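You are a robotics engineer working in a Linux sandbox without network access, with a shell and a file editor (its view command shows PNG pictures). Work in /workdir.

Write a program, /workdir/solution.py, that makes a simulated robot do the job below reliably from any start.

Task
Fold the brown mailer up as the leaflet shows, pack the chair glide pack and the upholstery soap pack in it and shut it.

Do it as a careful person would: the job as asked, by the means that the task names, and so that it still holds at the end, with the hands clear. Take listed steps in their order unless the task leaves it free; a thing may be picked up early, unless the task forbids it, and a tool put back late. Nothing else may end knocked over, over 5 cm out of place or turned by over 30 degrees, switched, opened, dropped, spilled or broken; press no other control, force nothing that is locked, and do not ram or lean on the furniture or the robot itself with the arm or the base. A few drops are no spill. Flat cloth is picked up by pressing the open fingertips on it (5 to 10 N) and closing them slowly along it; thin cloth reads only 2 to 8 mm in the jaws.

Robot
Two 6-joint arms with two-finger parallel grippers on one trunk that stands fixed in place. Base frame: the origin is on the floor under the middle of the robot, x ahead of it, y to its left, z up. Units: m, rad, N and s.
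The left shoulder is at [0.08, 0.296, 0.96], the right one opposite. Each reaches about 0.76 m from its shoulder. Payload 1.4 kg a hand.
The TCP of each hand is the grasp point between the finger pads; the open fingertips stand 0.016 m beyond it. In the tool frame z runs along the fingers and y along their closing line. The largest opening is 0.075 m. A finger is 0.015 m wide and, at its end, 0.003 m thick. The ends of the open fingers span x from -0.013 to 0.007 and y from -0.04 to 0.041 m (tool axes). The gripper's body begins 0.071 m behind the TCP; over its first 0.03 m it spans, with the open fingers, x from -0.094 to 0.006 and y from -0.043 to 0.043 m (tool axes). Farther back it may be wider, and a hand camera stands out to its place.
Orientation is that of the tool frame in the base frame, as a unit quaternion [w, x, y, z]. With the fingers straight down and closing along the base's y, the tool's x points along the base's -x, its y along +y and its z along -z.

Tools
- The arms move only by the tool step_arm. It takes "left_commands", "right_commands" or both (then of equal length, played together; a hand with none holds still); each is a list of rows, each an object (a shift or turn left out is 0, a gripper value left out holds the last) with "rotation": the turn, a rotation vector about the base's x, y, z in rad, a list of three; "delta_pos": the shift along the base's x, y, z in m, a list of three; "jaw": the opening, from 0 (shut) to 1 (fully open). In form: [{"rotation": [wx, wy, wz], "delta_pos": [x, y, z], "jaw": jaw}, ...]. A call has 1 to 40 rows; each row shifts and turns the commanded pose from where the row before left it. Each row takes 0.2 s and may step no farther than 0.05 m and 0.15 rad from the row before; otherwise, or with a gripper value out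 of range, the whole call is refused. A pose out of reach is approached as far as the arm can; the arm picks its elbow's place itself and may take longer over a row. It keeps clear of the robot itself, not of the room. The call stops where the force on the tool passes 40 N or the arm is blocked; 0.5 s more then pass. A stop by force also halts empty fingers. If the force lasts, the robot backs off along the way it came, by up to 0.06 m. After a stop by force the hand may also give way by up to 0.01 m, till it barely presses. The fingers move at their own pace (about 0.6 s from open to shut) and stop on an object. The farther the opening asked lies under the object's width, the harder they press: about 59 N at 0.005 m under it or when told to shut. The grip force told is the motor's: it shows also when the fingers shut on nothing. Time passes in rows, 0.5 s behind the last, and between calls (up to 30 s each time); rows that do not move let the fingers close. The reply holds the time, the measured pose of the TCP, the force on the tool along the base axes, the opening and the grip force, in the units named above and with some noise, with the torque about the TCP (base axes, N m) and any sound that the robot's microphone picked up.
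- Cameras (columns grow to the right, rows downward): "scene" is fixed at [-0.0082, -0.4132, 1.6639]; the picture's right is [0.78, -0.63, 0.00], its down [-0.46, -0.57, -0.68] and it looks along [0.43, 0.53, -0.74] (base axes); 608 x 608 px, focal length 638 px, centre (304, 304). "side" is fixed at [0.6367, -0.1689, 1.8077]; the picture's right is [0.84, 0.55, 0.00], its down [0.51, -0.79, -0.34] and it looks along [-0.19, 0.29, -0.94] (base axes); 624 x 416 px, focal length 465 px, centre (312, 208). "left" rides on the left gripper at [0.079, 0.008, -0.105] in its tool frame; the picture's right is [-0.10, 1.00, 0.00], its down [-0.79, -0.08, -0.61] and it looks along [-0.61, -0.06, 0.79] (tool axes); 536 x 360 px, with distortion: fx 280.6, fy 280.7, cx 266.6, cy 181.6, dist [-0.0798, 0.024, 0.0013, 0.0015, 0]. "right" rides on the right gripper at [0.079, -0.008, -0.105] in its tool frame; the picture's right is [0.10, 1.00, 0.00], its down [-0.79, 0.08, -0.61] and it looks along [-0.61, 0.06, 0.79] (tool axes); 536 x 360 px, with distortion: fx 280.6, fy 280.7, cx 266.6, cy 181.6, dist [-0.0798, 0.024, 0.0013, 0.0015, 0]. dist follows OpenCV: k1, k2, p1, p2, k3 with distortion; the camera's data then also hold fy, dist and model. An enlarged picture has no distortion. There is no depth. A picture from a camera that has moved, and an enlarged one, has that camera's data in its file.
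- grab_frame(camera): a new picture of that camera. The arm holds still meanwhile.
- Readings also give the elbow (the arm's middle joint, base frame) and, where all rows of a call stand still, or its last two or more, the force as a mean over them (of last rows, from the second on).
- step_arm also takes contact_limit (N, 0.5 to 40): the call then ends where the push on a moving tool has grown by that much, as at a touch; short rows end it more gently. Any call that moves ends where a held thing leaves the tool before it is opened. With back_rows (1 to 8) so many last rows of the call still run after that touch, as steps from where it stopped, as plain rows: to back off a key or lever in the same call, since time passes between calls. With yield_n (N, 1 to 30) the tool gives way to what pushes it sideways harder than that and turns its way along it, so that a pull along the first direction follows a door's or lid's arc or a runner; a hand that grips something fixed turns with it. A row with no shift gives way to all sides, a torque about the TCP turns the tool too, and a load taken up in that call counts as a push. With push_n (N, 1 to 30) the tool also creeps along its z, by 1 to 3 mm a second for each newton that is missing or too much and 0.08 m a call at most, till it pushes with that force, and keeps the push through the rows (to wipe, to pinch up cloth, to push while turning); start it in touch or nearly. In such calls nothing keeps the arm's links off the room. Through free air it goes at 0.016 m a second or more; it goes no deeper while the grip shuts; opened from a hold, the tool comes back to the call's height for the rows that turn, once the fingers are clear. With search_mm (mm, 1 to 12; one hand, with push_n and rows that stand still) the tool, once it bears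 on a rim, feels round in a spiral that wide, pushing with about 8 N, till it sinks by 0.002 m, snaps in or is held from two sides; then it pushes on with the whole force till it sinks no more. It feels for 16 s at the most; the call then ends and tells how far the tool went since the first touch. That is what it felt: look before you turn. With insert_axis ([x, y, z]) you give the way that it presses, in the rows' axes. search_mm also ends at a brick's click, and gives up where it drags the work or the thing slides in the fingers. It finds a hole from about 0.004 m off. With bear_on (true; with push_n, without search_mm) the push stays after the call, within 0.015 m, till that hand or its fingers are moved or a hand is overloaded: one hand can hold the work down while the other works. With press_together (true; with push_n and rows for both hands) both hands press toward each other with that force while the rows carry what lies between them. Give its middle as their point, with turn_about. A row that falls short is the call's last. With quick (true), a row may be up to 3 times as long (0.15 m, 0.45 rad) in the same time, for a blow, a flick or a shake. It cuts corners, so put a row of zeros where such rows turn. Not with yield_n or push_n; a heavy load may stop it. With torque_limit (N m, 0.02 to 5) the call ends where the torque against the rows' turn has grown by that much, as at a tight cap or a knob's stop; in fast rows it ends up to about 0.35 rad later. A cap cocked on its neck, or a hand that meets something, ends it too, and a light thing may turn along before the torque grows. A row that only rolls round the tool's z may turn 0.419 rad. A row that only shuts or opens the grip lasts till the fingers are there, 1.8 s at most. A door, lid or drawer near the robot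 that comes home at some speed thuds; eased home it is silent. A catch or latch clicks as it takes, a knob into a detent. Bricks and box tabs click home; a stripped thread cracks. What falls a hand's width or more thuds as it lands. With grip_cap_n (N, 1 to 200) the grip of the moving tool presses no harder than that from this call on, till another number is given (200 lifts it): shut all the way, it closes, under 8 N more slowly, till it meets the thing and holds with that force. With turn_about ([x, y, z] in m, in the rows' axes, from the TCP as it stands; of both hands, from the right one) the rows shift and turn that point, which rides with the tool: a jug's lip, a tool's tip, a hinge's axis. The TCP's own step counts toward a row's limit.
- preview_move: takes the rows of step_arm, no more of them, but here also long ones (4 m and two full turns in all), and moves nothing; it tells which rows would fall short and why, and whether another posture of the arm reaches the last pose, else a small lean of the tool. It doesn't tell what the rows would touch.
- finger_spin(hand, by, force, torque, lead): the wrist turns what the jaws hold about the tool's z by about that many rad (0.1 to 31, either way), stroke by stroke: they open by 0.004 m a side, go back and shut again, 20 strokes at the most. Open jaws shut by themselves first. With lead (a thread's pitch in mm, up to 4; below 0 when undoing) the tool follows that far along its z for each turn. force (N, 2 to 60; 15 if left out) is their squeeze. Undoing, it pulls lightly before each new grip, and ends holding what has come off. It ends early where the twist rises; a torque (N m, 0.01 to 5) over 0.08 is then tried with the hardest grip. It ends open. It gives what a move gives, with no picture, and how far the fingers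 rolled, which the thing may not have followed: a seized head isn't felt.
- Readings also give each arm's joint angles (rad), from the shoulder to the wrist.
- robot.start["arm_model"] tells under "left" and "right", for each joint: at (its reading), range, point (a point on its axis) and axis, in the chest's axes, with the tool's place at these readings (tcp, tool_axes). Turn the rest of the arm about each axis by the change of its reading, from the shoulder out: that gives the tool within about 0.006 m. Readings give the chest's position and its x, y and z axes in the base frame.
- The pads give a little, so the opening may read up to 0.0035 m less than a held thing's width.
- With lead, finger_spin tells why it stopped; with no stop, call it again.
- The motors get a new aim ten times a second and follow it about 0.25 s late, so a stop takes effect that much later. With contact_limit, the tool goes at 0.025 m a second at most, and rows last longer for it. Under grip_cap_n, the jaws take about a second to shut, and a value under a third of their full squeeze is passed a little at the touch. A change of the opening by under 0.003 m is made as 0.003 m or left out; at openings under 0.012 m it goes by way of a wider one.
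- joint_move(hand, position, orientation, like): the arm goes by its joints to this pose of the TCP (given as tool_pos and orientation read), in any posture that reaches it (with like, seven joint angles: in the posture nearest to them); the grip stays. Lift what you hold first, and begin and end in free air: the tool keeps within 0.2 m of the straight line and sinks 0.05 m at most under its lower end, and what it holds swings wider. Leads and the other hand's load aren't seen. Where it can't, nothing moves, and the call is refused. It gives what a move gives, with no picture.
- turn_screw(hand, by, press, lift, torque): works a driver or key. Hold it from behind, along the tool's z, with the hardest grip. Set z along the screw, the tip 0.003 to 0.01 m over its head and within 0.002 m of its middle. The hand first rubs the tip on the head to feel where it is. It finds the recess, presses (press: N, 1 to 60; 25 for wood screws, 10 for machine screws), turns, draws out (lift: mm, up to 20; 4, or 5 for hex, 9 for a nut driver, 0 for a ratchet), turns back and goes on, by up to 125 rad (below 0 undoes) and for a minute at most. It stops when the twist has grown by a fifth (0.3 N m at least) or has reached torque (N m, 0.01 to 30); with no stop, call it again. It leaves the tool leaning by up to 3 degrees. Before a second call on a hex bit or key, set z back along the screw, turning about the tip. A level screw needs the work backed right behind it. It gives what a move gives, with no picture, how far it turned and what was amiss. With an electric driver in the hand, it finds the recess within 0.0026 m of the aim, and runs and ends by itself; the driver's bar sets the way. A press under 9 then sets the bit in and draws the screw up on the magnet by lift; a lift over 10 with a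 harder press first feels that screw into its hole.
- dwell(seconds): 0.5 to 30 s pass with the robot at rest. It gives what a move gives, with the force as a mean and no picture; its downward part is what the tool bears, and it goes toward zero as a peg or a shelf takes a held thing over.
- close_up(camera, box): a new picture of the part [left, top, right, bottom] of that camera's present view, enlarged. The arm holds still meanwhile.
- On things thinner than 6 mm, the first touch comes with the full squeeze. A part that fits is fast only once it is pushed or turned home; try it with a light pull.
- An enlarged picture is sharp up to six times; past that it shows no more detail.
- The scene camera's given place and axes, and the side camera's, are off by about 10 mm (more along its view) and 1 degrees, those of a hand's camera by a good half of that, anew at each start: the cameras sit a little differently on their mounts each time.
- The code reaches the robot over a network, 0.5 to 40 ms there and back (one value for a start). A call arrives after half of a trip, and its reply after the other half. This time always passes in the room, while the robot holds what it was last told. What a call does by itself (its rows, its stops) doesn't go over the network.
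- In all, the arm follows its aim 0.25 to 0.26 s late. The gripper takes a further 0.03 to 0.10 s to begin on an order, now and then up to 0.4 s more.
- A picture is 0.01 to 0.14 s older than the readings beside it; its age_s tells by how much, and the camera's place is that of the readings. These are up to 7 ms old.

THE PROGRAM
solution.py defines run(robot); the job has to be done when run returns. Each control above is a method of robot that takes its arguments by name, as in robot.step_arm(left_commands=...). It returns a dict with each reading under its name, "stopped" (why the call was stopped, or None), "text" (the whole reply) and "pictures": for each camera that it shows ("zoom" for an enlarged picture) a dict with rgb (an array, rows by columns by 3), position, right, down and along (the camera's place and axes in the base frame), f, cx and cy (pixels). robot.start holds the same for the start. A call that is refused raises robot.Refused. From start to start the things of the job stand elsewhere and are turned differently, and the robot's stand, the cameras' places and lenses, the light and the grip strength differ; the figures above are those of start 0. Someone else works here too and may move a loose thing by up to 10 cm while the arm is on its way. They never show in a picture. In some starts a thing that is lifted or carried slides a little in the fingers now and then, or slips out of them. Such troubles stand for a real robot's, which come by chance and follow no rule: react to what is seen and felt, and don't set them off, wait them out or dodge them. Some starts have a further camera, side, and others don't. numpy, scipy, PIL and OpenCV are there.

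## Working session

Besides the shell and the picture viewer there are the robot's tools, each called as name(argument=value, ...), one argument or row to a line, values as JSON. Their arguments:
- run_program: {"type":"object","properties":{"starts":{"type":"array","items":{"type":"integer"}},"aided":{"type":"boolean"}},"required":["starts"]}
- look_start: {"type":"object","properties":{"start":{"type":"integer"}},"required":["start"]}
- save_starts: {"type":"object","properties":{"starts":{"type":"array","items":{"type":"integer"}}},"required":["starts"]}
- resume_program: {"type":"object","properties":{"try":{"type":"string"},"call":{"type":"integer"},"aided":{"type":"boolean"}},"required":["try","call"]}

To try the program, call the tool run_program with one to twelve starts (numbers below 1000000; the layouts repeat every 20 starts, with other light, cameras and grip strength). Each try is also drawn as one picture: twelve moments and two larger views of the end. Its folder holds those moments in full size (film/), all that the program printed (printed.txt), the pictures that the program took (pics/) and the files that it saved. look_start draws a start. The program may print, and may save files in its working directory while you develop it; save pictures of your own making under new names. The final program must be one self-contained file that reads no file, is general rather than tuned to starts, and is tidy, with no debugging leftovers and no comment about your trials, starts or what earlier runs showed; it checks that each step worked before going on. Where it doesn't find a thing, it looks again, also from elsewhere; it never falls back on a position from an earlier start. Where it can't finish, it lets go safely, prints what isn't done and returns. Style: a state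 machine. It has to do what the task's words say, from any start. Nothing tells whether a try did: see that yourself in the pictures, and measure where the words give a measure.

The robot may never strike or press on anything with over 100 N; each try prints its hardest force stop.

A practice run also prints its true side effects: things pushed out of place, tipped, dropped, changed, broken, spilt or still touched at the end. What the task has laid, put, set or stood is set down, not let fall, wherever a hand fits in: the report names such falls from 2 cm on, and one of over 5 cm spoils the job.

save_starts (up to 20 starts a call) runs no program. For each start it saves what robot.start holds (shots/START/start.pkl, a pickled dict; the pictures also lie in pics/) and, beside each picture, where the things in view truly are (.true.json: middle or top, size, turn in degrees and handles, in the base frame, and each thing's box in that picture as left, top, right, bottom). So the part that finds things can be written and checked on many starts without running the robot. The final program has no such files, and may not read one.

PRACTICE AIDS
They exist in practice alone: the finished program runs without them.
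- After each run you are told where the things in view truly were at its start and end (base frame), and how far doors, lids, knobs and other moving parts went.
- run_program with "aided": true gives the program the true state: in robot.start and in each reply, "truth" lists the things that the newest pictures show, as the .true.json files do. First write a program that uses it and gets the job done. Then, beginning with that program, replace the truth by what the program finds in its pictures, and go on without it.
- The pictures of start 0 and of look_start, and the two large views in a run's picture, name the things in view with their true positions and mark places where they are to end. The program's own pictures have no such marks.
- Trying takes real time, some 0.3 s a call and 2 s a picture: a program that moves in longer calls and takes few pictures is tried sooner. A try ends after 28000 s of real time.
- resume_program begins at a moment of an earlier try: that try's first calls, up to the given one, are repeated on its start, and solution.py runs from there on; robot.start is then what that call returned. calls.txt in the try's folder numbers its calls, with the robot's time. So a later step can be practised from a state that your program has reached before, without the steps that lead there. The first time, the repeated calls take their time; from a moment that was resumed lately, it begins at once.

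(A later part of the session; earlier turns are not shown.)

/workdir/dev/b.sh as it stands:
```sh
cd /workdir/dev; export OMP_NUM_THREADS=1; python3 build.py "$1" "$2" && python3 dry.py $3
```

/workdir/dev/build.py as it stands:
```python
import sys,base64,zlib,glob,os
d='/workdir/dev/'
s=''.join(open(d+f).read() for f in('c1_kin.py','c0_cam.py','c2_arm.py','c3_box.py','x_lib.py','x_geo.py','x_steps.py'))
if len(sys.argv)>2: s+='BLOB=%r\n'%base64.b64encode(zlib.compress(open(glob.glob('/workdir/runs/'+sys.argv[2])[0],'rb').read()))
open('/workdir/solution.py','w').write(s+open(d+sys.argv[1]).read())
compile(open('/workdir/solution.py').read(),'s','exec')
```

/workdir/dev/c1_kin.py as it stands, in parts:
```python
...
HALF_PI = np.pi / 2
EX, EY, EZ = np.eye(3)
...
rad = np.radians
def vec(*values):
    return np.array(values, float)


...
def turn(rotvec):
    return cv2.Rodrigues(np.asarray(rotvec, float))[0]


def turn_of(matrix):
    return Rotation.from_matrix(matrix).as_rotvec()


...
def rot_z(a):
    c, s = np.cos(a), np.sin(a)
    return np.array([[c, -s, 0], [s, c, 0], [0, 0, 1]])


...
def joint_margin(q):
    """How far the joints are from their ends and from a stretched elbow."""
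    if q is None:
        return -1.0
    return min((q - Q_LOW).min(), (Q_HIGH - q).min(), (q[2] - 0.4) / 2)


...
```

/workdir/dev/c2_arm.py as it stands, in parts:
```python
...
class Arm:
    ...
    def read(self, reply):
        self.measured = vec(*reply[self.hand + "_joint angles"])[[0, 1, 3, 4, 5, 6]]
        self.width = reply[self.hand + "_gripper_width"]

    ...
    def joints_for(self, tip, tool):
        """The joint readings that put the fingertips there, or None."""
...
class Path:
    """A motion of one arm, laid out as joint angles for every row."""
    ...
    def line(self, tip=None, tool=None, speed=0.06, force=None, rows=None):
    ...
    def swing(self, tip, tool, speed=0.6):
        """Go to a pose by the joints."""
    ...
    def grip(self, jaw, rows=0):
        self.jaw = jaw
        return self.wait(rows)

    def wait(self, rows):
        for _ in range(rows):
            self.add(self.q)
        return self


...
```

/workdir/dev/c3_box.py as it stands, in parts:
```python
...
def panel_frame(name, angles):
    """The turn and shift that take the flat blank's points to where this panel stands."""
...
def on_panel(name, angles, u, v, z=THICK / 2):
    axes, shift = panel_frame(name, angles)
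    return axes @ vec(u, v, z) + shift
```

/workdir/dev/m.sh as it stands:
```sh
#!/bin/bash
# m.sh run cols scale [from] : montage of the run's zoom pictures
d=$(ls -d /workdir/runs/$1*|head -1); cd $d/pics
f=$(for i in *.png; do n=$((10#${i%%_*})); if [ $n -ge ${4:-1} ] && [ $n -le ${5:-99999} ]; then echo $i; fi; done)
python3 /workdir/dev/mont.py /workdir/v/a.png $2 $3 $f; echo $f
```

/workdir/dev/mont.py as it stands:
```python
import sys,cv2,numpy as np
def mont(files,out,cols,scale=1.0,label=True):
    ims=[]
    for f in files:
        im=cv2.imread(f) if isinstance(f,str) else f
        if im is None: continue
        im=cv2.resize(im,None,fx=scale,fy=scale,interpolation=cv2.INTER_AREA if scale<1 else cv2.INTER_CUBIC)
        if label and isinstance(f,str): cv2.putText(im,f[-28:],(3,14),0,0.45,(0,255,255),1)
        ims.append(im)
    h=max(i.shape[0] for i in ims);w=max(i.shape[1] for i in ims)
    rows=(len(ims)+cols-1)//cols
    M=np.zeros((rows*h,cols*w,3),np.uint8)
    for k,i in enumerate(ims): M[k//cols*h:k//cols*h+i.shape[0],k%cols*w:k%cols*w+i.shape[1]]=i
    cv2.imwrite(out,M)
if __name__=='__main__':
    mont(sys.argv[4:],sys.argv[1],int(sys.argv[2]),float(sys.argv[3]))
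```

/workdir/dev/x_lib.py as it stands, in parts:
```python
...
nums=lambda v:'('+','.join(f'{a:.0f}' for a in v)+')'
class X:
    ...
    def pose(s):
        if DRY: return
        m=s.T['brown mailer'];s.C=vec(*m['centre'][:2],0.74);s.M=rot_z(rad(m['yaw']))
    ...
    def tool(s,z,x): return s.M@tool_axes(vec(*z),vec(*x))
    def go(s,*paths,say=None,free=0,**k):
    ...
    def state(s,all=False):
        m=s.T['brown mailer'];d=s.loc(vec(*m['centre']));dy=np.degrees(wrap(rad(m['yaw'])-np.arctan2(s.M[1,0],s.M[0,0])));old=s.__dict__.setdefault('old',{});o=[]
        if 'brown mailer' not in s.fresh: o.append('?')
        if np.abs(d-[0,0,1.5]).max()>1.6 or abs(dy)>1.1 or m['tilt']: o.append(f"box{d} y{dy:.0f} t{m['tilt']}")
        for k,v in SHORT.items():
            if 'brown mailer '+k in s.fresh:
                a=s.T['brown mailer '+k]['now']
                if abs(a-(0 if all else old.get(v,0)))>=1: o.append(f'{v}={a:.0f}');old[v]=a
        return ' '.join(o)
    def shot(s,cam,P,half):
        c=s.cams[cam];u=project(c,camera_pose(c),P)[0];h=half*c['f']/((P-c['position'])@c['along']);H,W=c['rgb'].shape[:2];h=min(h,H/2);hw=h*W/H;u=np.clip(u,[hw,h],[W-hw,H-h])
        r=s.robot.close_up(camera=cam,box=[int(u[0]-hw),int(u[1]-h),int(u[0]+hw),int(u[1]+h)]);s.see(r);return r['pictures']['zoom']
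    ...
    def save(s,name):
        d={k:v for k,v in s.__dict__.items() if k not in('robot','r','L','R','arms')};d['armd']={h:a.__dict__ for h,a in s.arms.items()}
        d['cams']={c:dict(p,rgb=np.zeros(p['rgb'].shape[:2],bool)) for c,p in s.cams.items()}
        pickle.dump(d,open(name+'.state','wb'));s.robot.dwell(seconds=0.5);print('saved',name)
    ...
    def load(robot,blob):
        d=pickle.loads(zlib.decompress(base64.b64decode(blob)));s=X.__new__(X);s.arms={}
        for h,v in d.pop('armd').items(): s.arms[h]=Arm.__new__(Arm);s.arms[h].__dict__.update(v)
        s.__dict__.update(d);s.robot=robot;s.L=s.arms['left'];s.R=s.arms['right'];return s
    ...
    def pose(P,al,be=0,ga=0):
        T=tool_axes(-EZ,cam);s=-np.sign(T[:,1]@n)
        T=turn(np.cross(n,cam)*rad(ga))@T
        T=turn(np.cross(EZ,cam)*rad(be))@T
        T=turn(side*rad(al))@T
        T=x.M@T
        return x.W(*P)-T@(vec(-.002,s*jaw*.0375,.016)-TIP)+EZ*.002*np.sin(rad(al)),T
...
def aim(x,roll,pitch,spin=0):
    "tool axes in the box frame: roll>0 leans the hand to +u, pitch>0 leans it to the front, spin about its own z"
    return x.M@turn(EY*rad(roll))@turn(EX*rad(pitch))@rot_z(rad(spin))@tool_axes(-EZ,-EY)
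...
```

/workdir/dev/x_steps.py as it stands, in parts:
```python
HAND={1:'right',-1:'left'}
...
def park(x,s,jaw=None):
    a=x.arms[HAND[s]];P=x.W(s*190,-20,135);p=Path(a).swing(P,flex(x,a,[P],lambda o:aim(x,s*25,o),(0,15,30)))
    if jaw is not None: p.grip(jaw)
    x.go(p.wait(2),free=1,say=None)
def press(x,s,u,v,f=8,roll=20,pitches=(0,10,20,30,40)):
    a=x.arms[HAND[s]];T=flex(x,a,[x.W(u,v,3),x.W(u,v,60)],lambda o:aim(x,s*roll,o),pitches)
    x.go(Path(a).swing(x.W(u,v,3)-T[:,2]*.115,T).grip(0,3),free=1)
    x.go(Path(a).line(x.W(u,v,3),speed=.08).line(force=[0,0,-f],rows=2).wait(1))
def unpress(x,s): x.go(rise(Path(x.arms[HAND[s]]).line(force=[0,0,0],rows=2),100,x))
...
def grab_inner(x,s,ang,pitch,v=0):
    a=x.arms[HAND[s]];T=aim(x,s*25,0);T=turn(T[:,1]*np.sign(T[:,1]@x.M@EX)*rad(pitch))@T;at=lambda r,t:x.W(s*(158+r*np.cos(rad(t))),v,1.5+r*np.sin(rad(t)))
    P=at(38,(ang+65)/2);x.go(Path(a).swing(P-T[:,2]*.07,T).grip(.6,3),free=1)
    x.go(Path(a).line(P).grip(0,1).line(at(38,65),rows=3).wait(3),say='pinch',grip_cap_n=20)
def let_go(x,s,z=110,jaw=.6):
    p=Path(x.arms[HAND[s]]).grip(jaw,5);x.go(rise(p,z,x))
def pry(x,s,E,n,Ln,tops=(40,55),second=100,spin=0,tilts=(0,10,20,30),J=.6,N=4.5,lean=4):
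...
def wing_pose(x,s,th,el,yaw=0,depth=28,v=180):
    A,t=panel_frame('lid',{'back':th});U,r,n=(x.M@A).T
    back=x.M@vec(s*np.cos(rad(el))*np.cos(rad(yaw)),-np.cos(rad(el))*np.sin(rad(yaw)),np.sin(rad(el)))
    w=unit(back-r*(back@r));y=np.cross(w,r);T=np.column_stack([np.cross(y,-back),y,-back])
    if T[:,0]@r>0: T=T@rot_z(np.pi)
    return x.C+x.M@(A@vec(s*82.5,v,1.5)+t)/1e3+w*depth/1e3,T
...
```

resume_program(
  try="034_start9",
  call=98,
  aided=true,
)

```text
start 9: the program ran to its end; ended at 282 s after 15 calls; force stops 0; side effects: none; picture: runs/035_start9/film.png
truly, at the start (base frame, m): brown mailer middle [0.471, 0.198, 0.742], turned -90.0 degrees; chair glide pack middle [0.703, -0.254, 0.749], turned -159.0 degrees; brown mailer inside top [0.475, 0.198, 0.743], turned -90.0 degrees; upholstery soap pack middle [0.686, -0.116, 0.749], turned -6.0 degrees; green cloth middle [0.403, 0.527, 0.763], its own corners [[0.314, 0.554, 0.742], [0.399, 0.488, 0.741], [0.333, 0.481, 0.747], [0.495, 0.652, 0.745]], 22% lying open; brown mailer left front ear middle [0.385, 0.313, 0.742], turned to -0.0 degrees (shut 90.0, open 0.0); brown mailer left inner wall middle [0.472, 0.392, 0.741], turned to 0.0 degrees (shut 90.0, open 0.0); white tray middle [0.435, -0.235, 0.752], turned -90.0 degrees; brown mailer left wall top middle [0.471, 0.357, 0.742], turned to 0.0 degrees (shut 90.0, open 0.0); teal lint roller middle [0.55, 0.455, 0.832], turned -90.0 degrees; brown mailer left outer wall middle [0.471, 0.323, 0.742], turned to -0.0 degrees (shut 90.0, open 0.0); sticky roll middle [0.55, 0.555, 0.79], turned -90.0 degrees; brown mailer front wall middle [0.383, 0.198, 0.742], turned to 0.0 degrees (shut 90.0, open 0.0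); brown mailer left back ear middle [0.558, 0.312, 0.742], turned to 0.0 degrees (shut 90.0, open 0.0); clear cover middle [0.635, 0.525, 0.8], turned -90.0 degrees
truly, at the end (base frame, m): brown mailer middle [0.345, 0.095, 0.742], turned -91.0 degrees; chair glide pack middle [0.703, -0.254, 0.749], turned -159.0 degrees; brown mailer inside top [0.349, 0.095, 0.743], turned -91.0 degrees; upholstery soap pack middle [0.686, -0.116, 0.749], turned -6.0 degrees; brown mailer left lid wing middle [0.522, 0.192, 0.757], turned to 40.8 degrees (shut 90.0, open 0.0); brown mailer right inner wall middle [0.342, -0.085, 0.771], turned to 6.8 degrees (shut 90.0, open 0.0); brown mailer left back ear middle [0.434, 0.209, 0.742], turned to 0.1 degrees (shut 90.0, open 0.0); brown mailer lid middle [0.52, 0.092, 0.741], turned to 0.0 degrees (shut 90.0, open 0.0); brown mailer right wall top middle [0.342, -0.063, 0.744], turned to 45.0 degrees (shut 90.0, open 0.0); brown mailer right outer wall middle [0.343, -0.03, 0.742], turned to 0.0 degrees (shut 90.0, open 0.0); brown mailer back wall middle [0.433, 0.094, 0.742], turned to -0.1 degrees (shut 90.0, open 0.0); brown mailer tuck flap middle [0.602, 0.09, 0.742], turned to 0.1 degrees (shut 90.0, open 0.0); brown mailer right front ear middle [0.256, -0.018, 0.742], turned to -0.0 degrees (shut 90.0, open 0.0); brown mailer right back ear middle [0.429, -0.021, 0.742], turned to 0.2 degrees (shut 90.0, open 0.0); brown mailer left outer wall middle [0.348, 0.22, 0.742], turned to -0.0 degrees (shut 90.0, open 0.0); brown mailer left inner wall middle [0.349, 0.282, 0.764], turned to 3.6 degrees (shut 90.0, open 0.0)
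truly, parts that move: brown mailer left front ear turns from 90 (shut) to 0 (open) degrees: -0 at the start, -0 to 0.1 on the way, 0 at the end; brown mailer left inner wall turns from 90 (shut) to 0 (open) degrees: 0 at the start, 0 to 3.7 on the way, 3.6 at the end; brown mailer left wall top turns from 90 (shut) to 0 (open) degrees: 0 at the start, 0 to 34.2 on the way, 33.7 at the end; brown mailer left outer wall turns from 90 (shut) to 0 (open) degrees: -0 at the start, -0 to 0.3 on the way, -0 at the end; brown mailer front wall turns from 90 (shut) to 0 (open) degrees: 0 at the start, 0 to 0.5 on the way, 0.5 at the end; brown mailer left back ear turns from 90 (shut) to 0 (open) degrees: 0 at the start, 0 to 0.1 on the way, 0.1 at the end; brown mailer left lid wing turns from 90 (shut) to 0 (open) degrees: 0 at the start, 0 to 80.2 on the way, 40.8 at the end; brown mailer right inner wall turns from 90 (shut) to 0 (open) degrees: 6.8 at the start, 6.8 to 10.8 on the way, 6.8 at the end
lift40 l (-105,184,27) d(-4,-2,-9) rt=45 ri=7 lw=25
rest l (-115,185,10) d(4,-1,0) lw=8
lift55 l (-91,181,39) d(-1,-5,-6) lw=50
rest l (-117,184,9) d(2,-2,-1) lw=23
second l (-67,186,38) d(-11,-0,0) lw=80
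free l (-98,175,100) d(1,2,0) lw=41
rt=45 li=4 ri=7 lw=41
saved wing
```

```bash
cd /workdir; cat > dev/k1.py <<'E'
@guarded
def run(x,L,R):
    for el,yaw in((45,0),(45,15),(45,30),(35,15),(55,15),(45,-15)):
        print(el,yaw,end=': ')
        for th in(0,45,90,120,150):
            q=L.joints_for(*wing_pose(x,-1,th,el,yaw));print(th,None if q is None else nums(np.degrees(q[3:])),f'{joint_margin(q):.2f}',end='; ')
        print()
E
dev/b.sh k1.py '035*/wing.state' v; grep dwell runs/035*/calls.txt|tail -1
```

```text
dry ok 0 s
45 0: 0 (57,43,-5) 0.27; 45 (57,43,-38) 0.47; 90 (50,43,-93) 0.44; 120 (44,43,-134) -0.28; 150 (32,43,-167) -0.86; 
45 15: 0 (30,44,5) 0.49; 45 (35,44,-25) 0.63; 90 (31,44,-71) 0.74; 120 (26,44,-114) 0.06; 150 (14,44,-153) -0.61; 
45 30: 0 (7,49,14) 0.65; 45 (15,50,-12) 0.77; 90 (15,51,-49) 0.71; 120 (9,51,-92) 0.38; 150 (-5,51,-135) -0.30; 
35 15: 0 (26,34,5) 0.51; 45 (30,34,-29) 0.56; 90 (28,34,-75) 0.56; 120 (23,34,-115) 0.04; 150 (11,33,-158) -0.70; 
55 15: 0 (36,54,5) 0.47; 45 (40,55,-19) 0.60; 90 (36,55,-67) 0.84; 120 (30,55,-117) 0.01; 150 (19,55,-150) -0.56; 
45 -15: 0 None -1.00; 45 (80,45,-51) 0.14; 90 (68,45,-112) 0.10; 120 (60,46,-149) -0.53; 150 (48,47,-176) -1.02; 


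113 282.4 s dwell
```

```bash
cd /workdir; cat > dev/e15.py <<'E'
@guarded
def run(x,L,R):
    press(x,1,40,0,10,roll=25)
    W=lambda th,d=28:wing_pose(x,-1,th,np.interp(th,[0,90,150],[47,45,38]),np.interp(th,[0,90,150],[15,25,48]),d)
    P,T=W(0);x.go(Path(L).swing(P-T[:,2]*.07,T).grip(.5,3),free=1)
    x.go(Path(L).line(P).grip(0,7),say='pinch',grip_cap_n=4)
    def sw(a,b):
        p=Path(L)
        for t in np.arange(a+5,b+1,5): p.line(*W(t),rows=1)
        x.go(p.wait(2),say=b,ang={'back':b,'left wing':0})
    sw(0,40);sw(40,80);x.shot('side',x.W(0,40,50),.25)
    unpress(x,1);park(x,1);sw(80,120);sw(120,150);x.shot('side',x.W(0,0,50),.25);print(x.state(1));x.save('b150')
    x.robot.dwell(seconds=25)
    p=Path(L)
    for t in np.arange(145,94,-5): p.line(*W(t),rows=1)
    p.grip(.5,4);x.go(p.line(p.tip-p.tool[:,2]*.07).wait(2),say='off');park(x,-1);x.shot('side',x.W(0,40,50),.25);print(x.state(1));x.pose();x.save('back')
E
dev/b.sh e15.py '035*/wing.state'
```

```text
02,181,24) d(-1,1,1) ?
40 l (-102,138,96) d(-1,0,-0) ?
80 l (-107,64,126) d(-0,0,-0) ?
120 l (-111,-7,107) d(-0,0,-0) ?

  File "solution.py", line 547, in run
    try: f(x,x.L,x.R)
  File "solution.py", line 691, in run
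    unpress(x,1);park(x,1);sw(80,120);sw(120,150);x.shot('side',x.W(0,0,50),.25);print(x.state(1));x.save('b150')
  File "solution.py", line 688, in sw
    for t in np.arange(a+5,b+1,5): p.line(*W(t),rows=1)
  File "solution.py", line 283, in line
    raise Unfinished(f"a place is out of the {self.arm.hand} hand's reach: {tip} {q}")
Unfinished: a place is out of the left hand's reach: [0.3131 0.2053 0.826 ] [ 0.1737 -0.4306  3.1113 -0.3713  1.0577 -1.7094]

40: lf:left wing=8
80: lf:left wing=8 rb:back=11 rf:back=8 rb:lid=0 rf:lid=8 rb:tuck=10 rb:right back ear=4 rf:right back ear=10 rb:right wing=0
120: lf:left wing=8
```

```bash
cd /workdir; cat > dev/e15.py <<'E'
@guarded
def run(x,L,R):
    press(x,1,40,-35,10,roll=20,pitches=(10,))
    W=lambda th,d=28:wing_pose(x,-1,th,np.interp(th,[0,90,150],[47,45,35]),np.interp(th,[0,90,150],[15,25,46]),d)
    P,T=W(0);x.go(Path(L).swing(P-T[:,2]*.07,T).grip(.5,3),free=1)
    x.go(Path(L).line(P).grip(0,7),say='pinch',grip_cap_n=4)
    def sw(a,b):
        p=Path(L)
        for t in np.arange(a+5,b+1,5): p.line(*W(t),rows=1)
        x.go(p.wait(2),say=b,ang={'back':b,'left wing':0})
    sw(0,35);sw(35,70);x.shot('side',x.W(0,40,50),.25)
    unpress(x,1);grab_inner(x,1,52,10)
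    pl,pr=Path(L),Path(R);C0,M0=x.C,x.M;rel=M0.T@(pr.tip-C0),M0.T@pr.tool
    for f in np.linspace(0,1,11)[1:]:
        x.C=C0+f*(vec(.42,.095,.74)-C0);x.M=turn(f*turn_of(rot_z(-HALF_PI)@M0.T))@M0
        pr.line(x.C+x.M@rel[0],x.M@rel[1],rows=1);pl.line(*W(70+40*f),rows=1)
    x.go(pl.wait(2),pr.wait(2),say=110);sw(110,150);x.shot('side',x.W(0,0,50),.25);print(x.state(1));x.save('b150')
    x.robot.dwell(seconds=25)
    p=Path(L)
    for t in np.arange(145,94,-5): p.line(*W(t),rows=1)
    p.grip(.5,4);x.go(p.line(p.tip-p.tool[:,2]*.07).wait(2),say='off');park(x,-1);let_go(x,1);park(x,1);x.shot('side',x.W(0,40,50),.25);print(x.state(1));x.pose();x.save('back')
E
dev/b.sh e15.py '035*/wing.state'
```

```text
dry ok 70 s
None: r:plate=5
None: r:plate=11
pinch: r:plate=11
35: lf:left wing=8 r:plate=11
70: lf:left wing=8 r:plate=11
None: r:plate=5
150: l:joint=13 lf:left wing=8
```

```bash
cd /workdir; sed -i 's/press(x,1,40,-35,10,roll=20,pitches=(10,))/press(x,1,40,-25,10,roll=20,pitches=(3,))/' dev/e15.py; dev/b.sh e15.py '035*/wing.state'
```

```text
dry ok 70 s
35: lf:left wing=8
70: lf:left wing=8
150: l:joint=13 lf:left wing=8
```

resume_program(
  try="035_start9",
  call=113,
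  aided=true,
)

```text
start 9: the program ran to its end; ended at 359 s after 21 calls; force stops 0; side effects: none; picture: runs/036_start9/film.png
truly, at the start (base frame, m): brown mailer middle [0.471, 0.198, 0.742], turned -90.0 degrees; chair glide pack middle [0.703, -0.254, 0.749], turned -159.0 degrees; brown mailer inside top [0.475, 0.198, 0.743], turned -90.0 degrees; upholstery soap pack middle [0.686, -0.116, 0.749], turned -6.0 degrees; green cloth middle [0.403, 0.527, 0.763], its own corners [[0.314, 0.554, 0.742], [0.399, 0.488, 0.741], [0.333, 0.481, 0.747], [0.495, 0.652, 0.745]], 22% lying open; brown mailer left front ear middle [0.385, 0.313, 0.742], turned to -0.0 degrees (shut 90.0, open 0.0); brown mailer left inner wall middle [0.472, 0.392, 0.741], turned to 0.0 degrees (shut 90.0, open 0.0); white tray middle [0.435, -0.235, 0.752], turned -90.0 degrees; brown mailer left wall top middle [0.471, 0.357, 0.742], turned to 0.0 degrees (shut 90.0, open 0.0); teal lint roller middle [0.55, 0.455, 0.832], turned -90.0 degrees; brown mailer left outer wall middle [0.471, 0.323, 0.742], turned to -0.0 degrees (shut 90.0, open 0.0); sticky roll middle [0.55, 0.555, 0.79], turned -90.0 degrees; brown mailer front wall middle [0.383, 0.198, 0.742], turned to 0.0 degrees (shut 90.0, open 0.0); brown mailer left back ear middle [0.558, 0.312, 0.742], turned to 0.0 degrees (shut 90.0, open 0.0); clear cover middle [0.635, 0.525, 0.8], turned -90.0 degrees
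truly, at the end (base frame, m): brown mailer middle [0.4, 0.095, 0.744], turned -90.0 degrees; chair glide pack middle [0.703, -0.254, 0.749], turned -159.0 degrees; brown mailer inside top [0.404, 0.095, 0.746], turned -90.0 degrees; upholstery soap pack middle [0.686, -0.116, 0.749], turned -6.0 degrees; brown mailer right inner wall middle [0.402, -0.085, 0.774], turned to 6.9 degrees (shut 90.0, open 0.0); brown mailer left inner wall middle [0.4, 0.281, 0.767], turned to 3.4 degrees (shut 90.0, open 0.0); brown mailer left wall top middle [0.399, 0.254, 0.747], turned to 33.3 degrees (shut 90.0, open 0.0); brown mailer right wall top middle [0.401, -0.064, 0.748], turned to 45.1 degrees (shut 90.0, open 0.0); brown mailer left lid wing middle [0.512, 0.2, 0.829], turned to 6.2 degrees (shut 90.0, open 0.0); brown mailer left outer wall middle [0.399, 0.22, 0.745], turned to 0.4 degrees (shut 90.0, open 0.0); brown mailer right lid wing middle [0.515, -0.01, 0.829], turned to 0.3 degrees (shut 90.0, open 0.0); brown mailer right outer wall middle [0.4, -0.03, 0.745], turned to 0.6 degrees (shut 90.0, open 0.0); brown mailer left back ear middle [0.482, 0.21, 0.757], turned to 0.1 degrees (shut 90.0, open 0.0); brown mailer right back ear middle [0.483, -0.02, 0.757], turned to -0.0 degrees (shut 90.0, open 0.0); brown mailer left front ear middle [0.313, 0.209, 0.749], turned to 0.6 degrees (shut 90.0, open 0.0); brown mailer right front ear middle [0.314, -0.021, 0.746], turned to -6.9 degrees (shut 90.0, open 0.0)
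truly, parts that move: brown mailer left front ear turns from 90 (shut) to 0 (open) degrees: -0 at the start, -0 to 0.6 on the way, 0.6 at the end; brown mailer left inner wall turns from 90 (shut) to 0 (open) degrees: 0 at the start, 0 to 3.7 on the way, 3.4 at the end; brown mailer left wall top turns from 90 (shut) to 0 (open) degrees: 0 at the start, 0 to 33.8 on the way, 33.3 at the end; brown mailer left outer wall turns from 90 (shut) to 0 (open) degrees: -0 at the start, -0 to 0.4 on the way, 0.4 at the end; brown mailer front wall turns from 90 (shut) to 0 (open) degrees: 0 at the start, 0 to 0.5 on the way, 0.5 at the end; brown mailer left back ear turns from 90 (shut) to 0 (open) degrees: 0 at the start, 0 to 0.1 on the way, 0.1 at the end; brown mailer right inner wall turns from 90 (shut) to 0 (open) degrees: 6.9 at the start, 6.8 to 10.5 on the way, 6.9 at the end; brown mailer right wall top turns from 90 (shut) to 0 (open) degrees: 45 at the start, 44.9 to 54.7 on the way, 45.1 at the end
pinch l (-101,178,22) d(0,-2,-1) lw=46
35 l (-106,143,81) d(-4,-3,-8) box[-2. -2.  3.] y1 t2 B=24 L=7 lw=48
70 l (-110,82,116) d(-6,-0,-7) box[-2. -2.  3.] y1 t2 B=59 lw=39
pinch r (173,2,36) d(-1,2,-0) box[-1. -2.  7.] y0 t5 L=9 rt=53 ri=10
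110 l (-111,-1,111) d(-1,-9,-5) r (176,-56,36) d(2,-56,-0) F[-15.9, -3.5, 7.2] box[ -0. -75.  14.] y1 t8 L=47 rfe=-19 ro=2 rt=55 ri=9 lw=13
150 l (-116,-33,84) d(-7,13,13) box[ -0. -76.   9.] y2 t8 L=94 rfe=-21 ro=-0 lw=-15
box[ -0. -76.   9.] y2 t8 L=94 rfe=-21 lt=34 rt=54 li=4 ri=9 lw=-15
saved b150
off l (-151,12,172) d(2,-0,-0) box[ -0. -21.   4.] y0 t1 rfe=-3 lw=6
box[ -0. -20.   4.] y0 t3 rfe=-7 lt=33 rt=45 li=3 ri=7 lw=6
saved back
```

```bash
cd /workdir; dev/m.sh 036 3 0.8 112; python3 - <<'E'
s=open('/workdir/dev/e15.py').read()
s=s.replace("    press(x,1,40,-25,10,roll=20,pitches=(3,))","    park(x,-1);press(x,1,55,150,15,roll=30);pry(x,-1,(-135.7,186),(1,0),53,second=95,lean=4,tilts=(0,10,20));unpress(x,1);park(x,1);x.save('wing')\n    press(x,1,40,-20,10,roll=20,pitches=(5,))")
open('/workdir/dev/e15.py','w').write(s)
E
dev/b.sh e15.py '033*/wing.state'
```

```text
159_zoom.png 166_zoom.png 174_zoom.png
dry ok 110 s
35: lf:left wing=8
70: lf:left wing=8
150: l:joint=13 lf:left wing=8
```

resume_program(
  try="033_start9",
  call=90,
  aided=true,
)

```text
start 9: the program ran to its end; ended at 341 s after 36 calls; force stops 0; side effects: none; picture: runs/037_start9/film.png
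truly, at the start (base frame, m): brown mailer middle [0.471, 0.198, 0.742], turned -90.0 degrees; chair glide pack middle [0.703, -0.254, 0.749], turned -159.0 degrees; brown mailer inside top [0.475, 0.198, 0.743], turned -90.0 degrees; upholstery soap pack middle [0.686, -0.116, 0.749], turned -6.0 degrees; green cloth middle [0.403, 0.527, 0.763], its own corners [[0.314, 0.554, 0.742], [0.399, 0.488, 0.741], [0.333, 0.481, 0.747], [0.495, 0.652, 0.745]], 22% lying open; brown mailer left front ear middle [0.385, 0.313, 0.742], turned to -0.0 degrees (shut 90.0, open 0.0); brown mailer left inner wall middle [0.472, 0.392, 0.741], turned to 0.0 degrees (shut 90.0, open 0.0); white tray middle [0.435, -0.235, 0.752], turned -90.0 degrees; brown mailer left wall top middle [0.471, 0.357, 0.742], turned to 0.0 degrees (shut 90.0, open 0.0); teal lint roller middle [0.55, 0.455, 0.832], turned -90.0 degrees; brown mailer left outer wall middle [0.471, 0.323, 0.742], turned to -0.0 degrees (shut 90.0, open 0.0); sticky roll middle [0.55, 0.555, 0.79], turned -90.0 degrees; brown mailer front wall middle [0.383, 0.198, 0.742], turned to 0.0 degrees (shut 90.0, open 0.0); brown mailer left back ear middle [0.558, 0.312, 0.742], turned to 0.0 degrees (shut 90.0, open 0.0); clear cover middle [0.635, 0.525, 0.8], turned -90.0 degrees
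truly, at the end (base frame, m): brown mailer middle [0.413, 0.092, 0.742], turned -91.0 degrees; chair glide pack middle [0.703, -0.254, 0.749], turned -159.0 degrees; brown mailer inside top [0.417, 0.092, 0.743], turned -91.0 degrees; upholstery soap pack middle [0.686, -0.116, 0.749], turned -6.0 degrees; brown mailer right inner wall middle [0.41, -0.088, 0.772], turned to 6.9 degrees (shut 90.0, open 0.0); brown mailer left inner wall middle [0.416, 0.279, 0.764], turned to 3.5 degrees (shut 90.0, open 0.0); brown mailer right lid wing middle [0.492, -0.014, 0.857], turned to 0.3 degrees (shut 90.0, open 0.0); brown mailer left lid wing middle [0.493, 0.196, 0.858], turned to 4.7 degrees (shut 90.0, open 0.0); brown mailer right wall top middle [0.411, -0.066, 0.745], turned to 45.1 degrees (shut 90.0, open 0.0); brown mailer left wall top middle [0.416, 0.252, 0.743], turned to 33.7 degrees (shut 90.0, open 0.0); brown mailer right back ear middle [0.475, -0.024, 0.771], turned to -1.1 degrees (shut 90.0, open 0.0); brown mailer right outer wall middle [0.411, -0.033, 0.742], turned to 0.6 degrees (shut 90.0, open 0.0); brown mailer left back ear middle [0.478, 0.206, 0.771], turned to -1.1 degrees (shut 90.0, open 0.0); brown mailer left outer wall middle [0.415, 0.217, 0.742], turned to -0.0 degrees (shut 90.0, open 0.0); brown mailer left front ear middle [0.329, 0.209, 0.742], turned to 0.4 degrees (shut 90.0, open 0.0); brown mailer right front ear middle [0.325, -0.021, 0.743], turned to 1.4 degrees (shut 90.0, open 0.0)
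truly, parts that move: brown mailer left front ear turns from 90 (shut) to 0 (open) degrees: -0 at the start, -0 to 0.4 on the way, 0.4 at the end; brown mailer left inner wall turns from 90 (shut) to 0 (open) degrees: 0 at the start, 0 to 3.7 on the way, 3.5 at the end; brown mailer left wall top turns from 90 (shut) to 0 (open) degrees: 0 at the start, 0 to 34.2 on the way, 33.7 at the end; brown mailer left outer wall turns from 90 (shut) to 0 (open) degrees: -0 at the start, -0.1 to 0.3 on the way, -0 at the end; brown mailer front wall turns from 90 (shut) to 0 (open) degrees: 0 at the start, 0 to 2 on the way, 2 at the end; brown mailer left back ear turns from 90 (shut) to 0 (open) degrees: 0 at the start, -4.2 to 0.1 on the way, -1.1 at the end; brown mailer left lid wing turns from 90 (shut) to 0 (open) degrees: 0 at the start, -17.7 to 80 on the way, 4.7 at the end; brown mailer right inner wall turns from 90 (shut) to 0 (open) degrees: 6.8 at the start, 6.7 to 10 on the way, 6.9 at the end
lift40 l (-106,183,26) d(-5,-3,-9) lt=34 rt=45 ri=7 lw=24
rest l (-116,187,13) d(3,1,3) lw=8
lift55 l (-92,182,40) d(-1,-4,-5) lw=50
rest l (-117,186,11) d(3,0,2) lw=23
second l (-68,186,40) d(-12,-0,3) lw=80
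free l (-98,174,99) d(2,1,-1) li=4 lw=41
saved wing
pinch l (-101,179,22) d(0,-1,-0) lw=47
35 l (-106,145,82) d(-4,-1,-8) box[-2.  0.  3.] y1 t2 F=2 B=23 L=8 lw=49
70 l (-111,83,118) d(-7,1,-6) box[-3. -1.  3.] y1 t2 B=59 lw=39
pinch r (173,-0,36) d(-1,-0,0) box[-0. -2.  7.] y0 t4 L=9 rt=54 ri=10
110 l (-112,10,117) d(-3,1,2) r (175,-11,34) d(1,-11,-2) box[  2. -15.   5.] y0 t2 L=11 rfe=1 ro=2 rt=56 ri=8 lw=15
150 l (-114,-40,79) d(-5,5,8) box[  4. -14.   2.] y-1 t1 lbe=-2 rbe=-2 ro=0 lw=-17
box[  4. -14.   2.] y-1 t1 rfe=1 lbe=-2 rbe=-2 lt=34 rt=57 li=4 ri=8 lw=-17
saved b150
off l (-152,12,173) d(1,-1,1) box[ 3. -6.  4.] y-1 t2 lbe=-1 rbe=-1 lw=5
box[ 3. -7.  2.] y-1 t0 rfe=1 lbe=-1 rbe=-1 lt=34 rt=45 li=4 ri=7 lw=5
saved back
```

```bash
cd /workdir; dev/m.sh 037 3 0.8 130; grep dwell runs/037*/calls.txt|tail -4
```

```text
148_zoom.png 155_zoom.png 163_zoom.png
105 264.3 s dwell
119 300.6 s dwell
120 326.1 s dwell
126 341.0 s dwell
```

View /workdir/v/a.png

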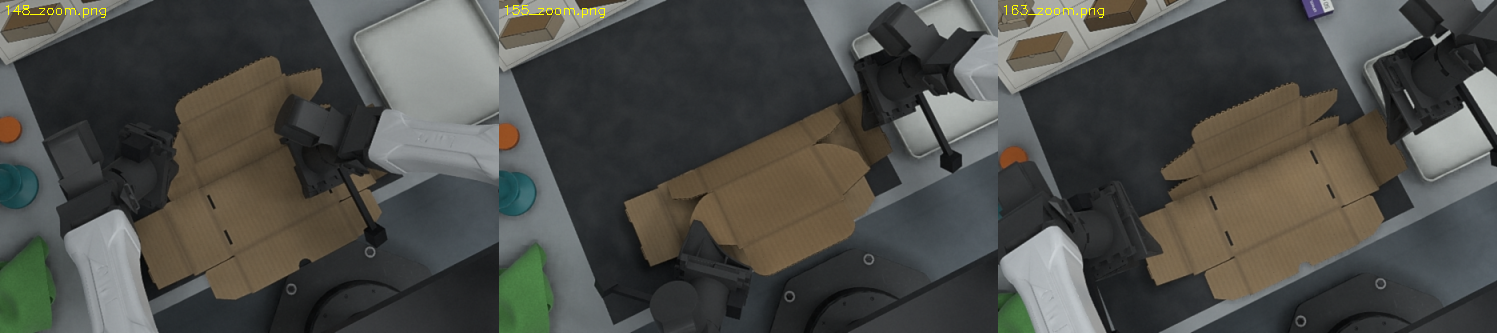

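```bash
cd /workdir; python3 - <<'E'
s=open('dev/x_lib.py').read()
s=s.replace("""            if 'brown mailer '+k in s.fresh:
                a=s.T['brown mailer '+k]['now']
""","""            a=s.T['brown mailer '+k]['now'] if 'brown mailer '+k in s.fresh else None
            for e in('left','right') if a is None and v in'BF' else():
                n=f"brown mailer {e} {k.split()[0]} ear"
                if n in s.fresh: d=s.M.T@s.T[n]['axis'];d=d*np.sign(d[2]+1e-9);a=np.degrees(np.arctan2(d[2],d[1]*(1 if v=='B' else -1)))%179.9
            if a is not None:
""")
open('dev/x_lib.py','w').write(s)
E
cat >> dev/x_steps.py <<'E'
def WB(x,th,d=26): return wing_pose(x,-1,th,np.interp(th,[0,90,160],[47,45,37]),np.interp(th,[0,90,160],[15,25,52]),d,178)
def swing_back(x,a,b):
    p=Path(x.L)
    for t in np.linspace(a,b,int(abs(b-a)/5)+1)[1:]: p.line(*WB(x,t),rows=1)
    return p
def fold_over(x,s,H,n,r,t0,t1,spin,lean,tilt=0,hold=25,z0=12):
    "closed finger takes a wall from t0 over to t1; H point on the crease, n inward"
    a=x.arms[HAND[s]];n=vec(*n,0);H=vec(*H,1.5);ax=EX if abs(n[0])>.5 else EY*s
    T=x.M@turn(np.cross(n,EZ)*rad(lean))@turn(ax*rad(tilt))@x.M.T@aim(x,0,0,spin)
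    def P(t):
        c,sn=np.cos(rad(t)),np.sin(rad(t));d=-n*c+EZ*sn;o=-n*sn-EZ*c
        if t>=90: return x.W(*(H+d*r+o*1.5-n*3*sn))
        return x.W(*(H+d*np.interp(t,[50,90],[63,r])-n*5-EZ*np.interp(t,[50,90],[15,0])))
    S=P(t0)-x.M@n*.012;x.go(Path(a).swing(S+EZ*.06,T).grip(0,3),free=1);x.go(Path(a).line(S))
    for u,v in((t0,90),(90,t1)):
        p=Path(a)
        for t in np.linspace(u,v,13): p.line(P(t))
        x.go(p.wait(2),say=f'over{v}')
    x.robot.dwell(seconds=hold);p=Path(a)
    for t in np.linspace(t1,95,7)[1:]: p.line(P(t))
    p.line(p.tip-x.M@n*.012);x.go(p.line(p.tip+EZ*.05).wait(2),say='left')
E
cat > dev/e16.py <<'E'
@guarded
def run(x,L,R):
    press(x,1,40,-20,10,roll=20,pitches=(5,))
    P,T=WB(x,0);x.go(Path(L).swing(P-T[:,2]*.07,T).grip(.5,3),free=1)
    x.go(Path(L).line(P).grip(.13,5),say='fork',grip_cap_n=20)
    x.go(swing_back(x,0,35).wait(2),say=35);x.go(swing_back(x,35,75).wait(2),say=75)
    unpress(x,1);grab_inner(x,1,52,10)
    pl,pr=Path(L),Path(R);C0,M0=x.C,x.M;rel=M0.T@(pr.tip-C0),M0.T@pr.tool
    for f in np.linspace(0,1,11)[1:]:
        x.C=C0+f*(vec(.42,.095,.74)-C0);x.M=turn(f*turn_of(rot_z(-HALF_PI)@M0.T))@M0
        pr.line(x.C+x.M@rel[0],x.M@rel[1],rows=1);pl.line(*WB(x,75+35*f),rows=1)
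    x.go(pl.wait(2),pr.wait(2),say=110);x.go(swing_back(x,110,160).wait(2),say=160);x.shot('side',x.W(0,0,50),.25);print(x.state(1))
    x.robot.dwell(seconds=25)
    p=swing_back(x,160,95).grip(.5,4);x.go(p.line(p.tip-p.tool[:,2]*.07).wait(2),say='off');park(x,-1);let_go(x,1);park(x,1);x.shot('side',x.W(0,40,50),.25);print(x.state(1));x.pose();x.save('back')
    press(x,-1,-65,-10,15,roll=30,pitches=(15,))
    pry(x,1,(45,-119),(0,1),62.5,second=0,spin=-90,tilts=(0,10),tops=(40,70))
    fold_over(x,1,(45,-56.5),(0,1),50,30,151,-90,18,10)
    park(x,1);unpress(x,-1);park(x,-1);x.shot('side',x.W(0,40,50),.25);print(x.state(1));x.pose();x.save('front')
E
dev/b.sh e16.py '037*/wing.state'
```

```text
 ?
pinch r (175,-0,36) d(1,-0,-0) ?
110 l (-108,10,113) d(-1,0,-0) r (174,-0,36) d(-0,-0,0) ? box[ -5. -48.   2.] y0 t0

  File "solution.py", line 550, in run
    try: f(x,x.L,x.R)
  File "solution.py", line 715, in run
    x.go(pl.wait(2),pr.wait(2),say=110);x.go(swing_back(x,110,160).wait(2),say=160);x.shot('side',x.W(0,0,50),.25);print(x.state(1))
  File "solution.py", line 685, in swing_back
    for t in np.linspace(a,b,int(abs(b-a)/5)+1)[1:]: p.line(*WB(x,t),rows=1)
  File "solution.py", line 283, in line
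    raise Unfinished(f"a place is out of the {self.arm.hand} hand's reach: {tip} {q}")
Unfinished: a place is out of the left hand's reach: [0.3675 0.1987 0.7972] [ 0.2315  0.4779  3.068  -1.3457  1.2022 -2.1131]
```

```bash
cd /workdir; python3 - <<'E'
s=open('dev/x_steps.py').read()
a=s.index("def WB(");b=s.index("def fold_over")
s=s[:a]+'''def WB(x,th,d=26):
    t=min(th,125);P,T=wing_pose(x,-1,t,np.interp(t,[0,90,125],[47,45,40]),np.interp(t,[0,90,125],[15,22,28]),d,178)
    if th<=125: return P,T,.13
    jaw=np.interp(th,[125,140],[.13,.5]);f=np.interp(th,[125,140],[0,1]);at=lambda a,w:x.W(*on_panel('left wing',{'back':a,'left wing':w},-82.5-d+6*f,178))
    n=x.M@panel_frame('lid',{'back':125})[0][:,2];y=T[:,1]*np.sign(T[:,1]@n)
    return (1-f)*(P+at(th,0)-at(125,0))+f*(at(th,10)+y*(jaw*.0375-.0015)),T,jaw
def swing_back(x,a,b):
    p=Path(x.L)
    for t in np.linspace(a,b,int(abs(b-a)/5)+1)[1:]: P,T,j=WB(x,t);p.grip(j).line(P,T,rows=1)
    return p
'''+s[b:]
open('dev/x_steps.py','w').write(s)
s=open('dev/e16.py').read()
s=s.replace("P,T=WB(x,0)","P,T,_=WB(x,0)").replace("*WB(x,75+35*f),","*WB(x,75+35*f)[:2],").replace("160","157")
open('dev/e16.py','w').write(s)
E
dev/b.sh e16.py '037*/wing.state'
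```

```text
 -5. -48.   2.] y0 t0
off l (-153,18,170) d(1,-0,-1) ? box[ -5. -48.   2.] y0 t0
? box[ -5. -48.   2.] y0 t0
saved back

  File "solution.py", line 550, in run
    try: f(x,x.L,x.R)
  File "solution.py", line 724, in run
    pry(x,1,(45,-119),(0,1),62.5,second=0,spin=-90,tilts=(0,10),tops=(40,70))
  File "solution.py", line 662, in pry
    x.go(Path(a).grip(J).swing(P(Ln+6,50),T).wait(2),free=1)
  File "solution.py", line 292, in swing
    raise Unfinished(f"a place is out of the {self.arm.hand} hand's reach: {tip} {q}")
Unfinished: a place is out of the right hand's reach: [0.3174 0.05   0.7916] [0.8847 0.5169 1.9276 0.4654 1.5315 2.4453]
```

```bash
cd /workdir; python3 - <<'E'
import json,glob
for i in range(20):
    T={}
    for f in glob.glob(f'shots/{i}/pics/*.true.json'):
        for t in json.load(open(f))['things']: T[t['name']]=t
    o=[]
    for n,r in(('teal lint roller',(.55,.455)),('sticky roll',(.55,.555)),('clear cover',(.635,.525)),('white tray',(.435,-.235))):
        if n in T: c=T[n]['centre'];o.append((round(c[0]-r[0],2),round(c[1]-r[1],2)))
    print(i,set(o),[T[n]['centre'][:2] for n in('chair glide pack','upholstery soap pack') if n in T])
E
python3 - <<'E'
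s=open('/workdir/dev/e16.py').read().replace("spin=-90","spin=90").replace(",-90,18,10",",90,18,10")
open('/workdir/dev/e16.py','w').write(s)
E
dev/b.sh e16.py '037*/wing.state'
```

```text
0 set() [[0.566, -0.201], [0.547, -0.024]]
1 set() [[0.586, -0.086], [0.65, -0.194]]
2 set() [[0.518, -0.243], [0.508, -0.078]]
3 set() [[0.479, -0.332], [0.568, -0.197]]
4 set() [[0.519, -0.232], [0.48, -0.055]]
5 set() [[0.492, -0.226], [0.689, -0.064]]
6 {(-0.15, 0.1)} [[0.517, -0.069], [0.504, -0.188]]
7 set() [[0.639, -0.245], [0.63, -0.114]]
8 set() [[0.54, -0.163], [0.444, -0.12]]
9 {(0.0, 0.0)} [[0.703, -0.254], [0.686, -0.116]]
10 set() [[0.608, -0.143], [0.599, -0.032]]
11 set() [[0.614, -0.17], [0.597, -0.261]]
12 set() [[0.506, -0.251], [0.527, -0.11]]
13 set() [[0.518, -0.265], [0.525, -0.076]]
14 set() [[0.588, -0.175], [0.453, -0.119]]
15 set() [[0.593, -0.093], [0.514, -0.017]]
16 {(-0.15, 0.0)} [[0.513, -0.279], [0.475, -0.137]]
17 set() [[0.559, -0.031], [0.54, -0.196]]
18 set() [[0.639, -0.157], [0.511, -0.151]]
19 set() [[0.486, -0.12], [0.612, -0.172]]
dry ok 146 s
None: hands=12
lift40: hands=2
rest: hands=3
lift70: hands=2
rest: hands=5
free: hands=14
```

```bash
cd /workdir; sed -i 's/(45,-119)/(60,-119)/; s/(45,-56.5)/(55,-56.5)/; s/press(x,-1,-65,-10/press(x,-1,-70,-10/' dev/e16.py; dev/b.sh e16.py '037*/wing.state'
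```

```text
dry ok 146 s
```

resume_program(
  try="037_start9",
  call=105,
  aided=true,
)

```text
start 9: the program ran to its end; ended at 422 s after 39 calls; force stops 0; side effects: none; picture: runs/038_start9/film.png
truly, at the start (base frame, m): brown mailer middle [0.471, 0.198, 0.742], turned -90.0 degrees; chair glide pack middle [0.703, -0.254, 0.749], turned -159.0 degrees; brown mailer inside top [0.475, 0.198, 0.743], turned -90.0 degrees; upholstery soap pack middle [0.686, -0.116, 0.749], turned -6.0 degrees; green cloth middle [0.403, 0.527, 0.763], its own corners [[0.314, 0.554, 0.742], [0.399, 0.488, 0.741], [0.333, 0.481, 0.747], [0.495, 0.652, 0.745]], 22% lying open; brown mailer left front ear middle [0.385, 0.313, 0.742], turned to -0.0 degrees (shut 90.0, open 0.0); brown mailer left inner wall middle [0.472, 0.392, 0.741], turned to 0.0 degrees (shut 90.0, open 0.0); white tray middle [0.435, -0.235, 0.752], turned -90.0 degrees; brown mailer left wall top middle [0.471, 0.357, 0.742], turned to 0.0 degrees (shut 90.0, open 0.0); teal lint roller middle [0.55, 0.455, 0.832], turned -90.0 degrees; brown mailer left outer wall middle [0.471, 0.323, 0.742], turned to -0.0 degrees (shut 90.0, open 0.0); sticky roll middle [0.55, 0.555, 0.79], turned -90.0 degrees; brown mailer front wall middle [0.383, 0.198, 0.742], turned to 0.0 degrees (shut 90.0, open 0.0); brown mailer left back ear middle [0.558, 0.312, 0.742], turned to 0.0 degrees (shut 90.0, open 0.0); clear cover middle [0.635, 0.525, 0.8], turned -90.0 degrees
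truly, at the end (base frame, m): brown mailer middle [0.424, 0.101, 0.741], turned -86.0 degrees; chair glide pack middle [0.703, -0.254, 0.749], turned -159.0 degrees; brown mailer inside top [0.428, 0.102, 0.743], turned -86.0 degrees; upholstery soap pack middle [0.686, -0.116, 0.749], turned -6.0 degrees; brown mailer right inner wall middle [0.435, -0.079, 0.77], turned to 6.6 degrees (shut 90.0, open 0.0); brown mailer left inner wall middle [0.411, 0.288, 0.764], turned to 3.5 degrees (shut 90.0, open 0.0); brown mailer right wall top middle [0.434, -0.057, 0.744], turned to 44.3 degrees (shut 90.0, open 0.0); brown mailer left wall top middle [0.413, 0.26, 0.744], turned to 33.6 degrees (shut 90.0, open 0.0); brown mailer right outer wall middle [0.432, -0.023, 0.742], turned to 0.0 degrees (shut 90.0, open 0.0); brown mailer left outer wall middle [0.415, 0.226, 0.742], turned to 0.0 degrees (shut 90.0, open 0.0); brown mailer right front ear middle [0.345, -0.019, 0.742], turned to 0.0 degrees (shut 90.0, open 0.0); brown mailer left front ear middle [0.329, 0.21, 0.742], turned to 0.0 degrees (shut 90.0, open 0.0); brown mailer left back ear middle [0.502, 0.222, 0.742], turned to 0.1 degrees (shut 90.0, open 0.0); white tray middle [0.435, -0.235, 0.752], turned -90.0 degrees; brown mailer right back ear middle [0.518, -0.008, 0.742], turned to 0.2 degrees (shut 90.0, open 0.0); teal lint roller middle [0.55, 0.455, 0.832], turned -90.0 degrees
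truly, parts that move: brown mailer left front ear turns from 90 (shut) to 0 (open) degrees: -0 at the start, -0 to 0.1 on the way, 0 at the end; brown mailer left inner wall turns from 90 (shut) to 0 (open) degrees: 0 at the start, 0 to 3.7 on the way, 3.5 at the end; brown mailer left wall top turns from 90 (shut) to 0 (open) degrees: 0 at the start, 0 to 34.2 on the way, 33.6 at the end; brown mailer left outer wall turns from 90 (shut) to 0 (open) degrees: -0 at the start, -0 to 0.3 on the way, 0 at the end; brown mailer front wall turns from 90 (shut) to 0 (open) degrees: 0 at the start, 0 to 1.1 on the way, 0.6 at the end; brown mailer left back ear turns from 90 (shut) to 0 (open) degrees: 0 at the start, 0 to 0.1 on the way, 0.1 at the end; brown mailer left lid wing turns from 90 (shut) to 0 (open) degrees: 0 at the start, 0 to 80 on the way, 40.3 at the end; brown mailer right inner wall turns from 90 (shut) to 0 (open) degrees: 6.8 at the start, 6.6 to 10.9 on the way, 6.6 at the end
fork l (-102,176,20) d(-2,-2,-1) lw=42
35 l (-103,145,85) d(-3,-0,-2) lw=41
75 l (-107,74,124) d(-3,-1,1) 
pinch r (174,1,37) d(0,1,1) box[-2.  2.  2.] y0 t0 rt=53 ri=11
110 l (-110,12,115) d(-1,-0,0) r (170,-1,38) d(-4,-1,2) box[-7. -5.  2.] y1 t0 rt=55 ri=9
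157 l (-105,-71,37) d(-1,-0,1) box[-6. -5.  2.] y1 t0
box[-6. -5.  2.] y1 t0 lt=34 rt=55 li=4 ri=9
off l (-152,18,172) d(2,-1,1) box[-6. -2.  2.] y1 t0
box[-6. -2.  1.] y1 t0 lt=34 rt=45 li=4 ri=7
saved back
lift40 r (58,-58,42) d(-2,24,-0) box[0.1 3.  1. ] y2 t0 F=1
rest r (62,-100,12) d(1,2,2) box[0.1 3.  1. ] y2 t0
lift70 r (60,-37,55) d(0,18,-5) box[-0.9  5.   1. ] y3 t0
rest r (62,-99,11) d(2,4,1) box[-0.9  5.   1. ] y3 t0
free r (61,-105,100) d(1,4,0) box[-0.9  5.   1. ] y3 t0
over90 r (55,-62,52) d(-0,-2,0) box[-0.9  5.   1. ] y3 t0
over151 r (54,-16,27) d(-1,-1,-0) box[-0.9  5.   1. ] y3 t0
left r (56,-68,99) d(1,1,-3) box[-0.9  5.   1. ] y3 t0
box[0.1 6.  1. ] y3 t0 lt=34 rt=44 li=4 ri=7
saved front
```

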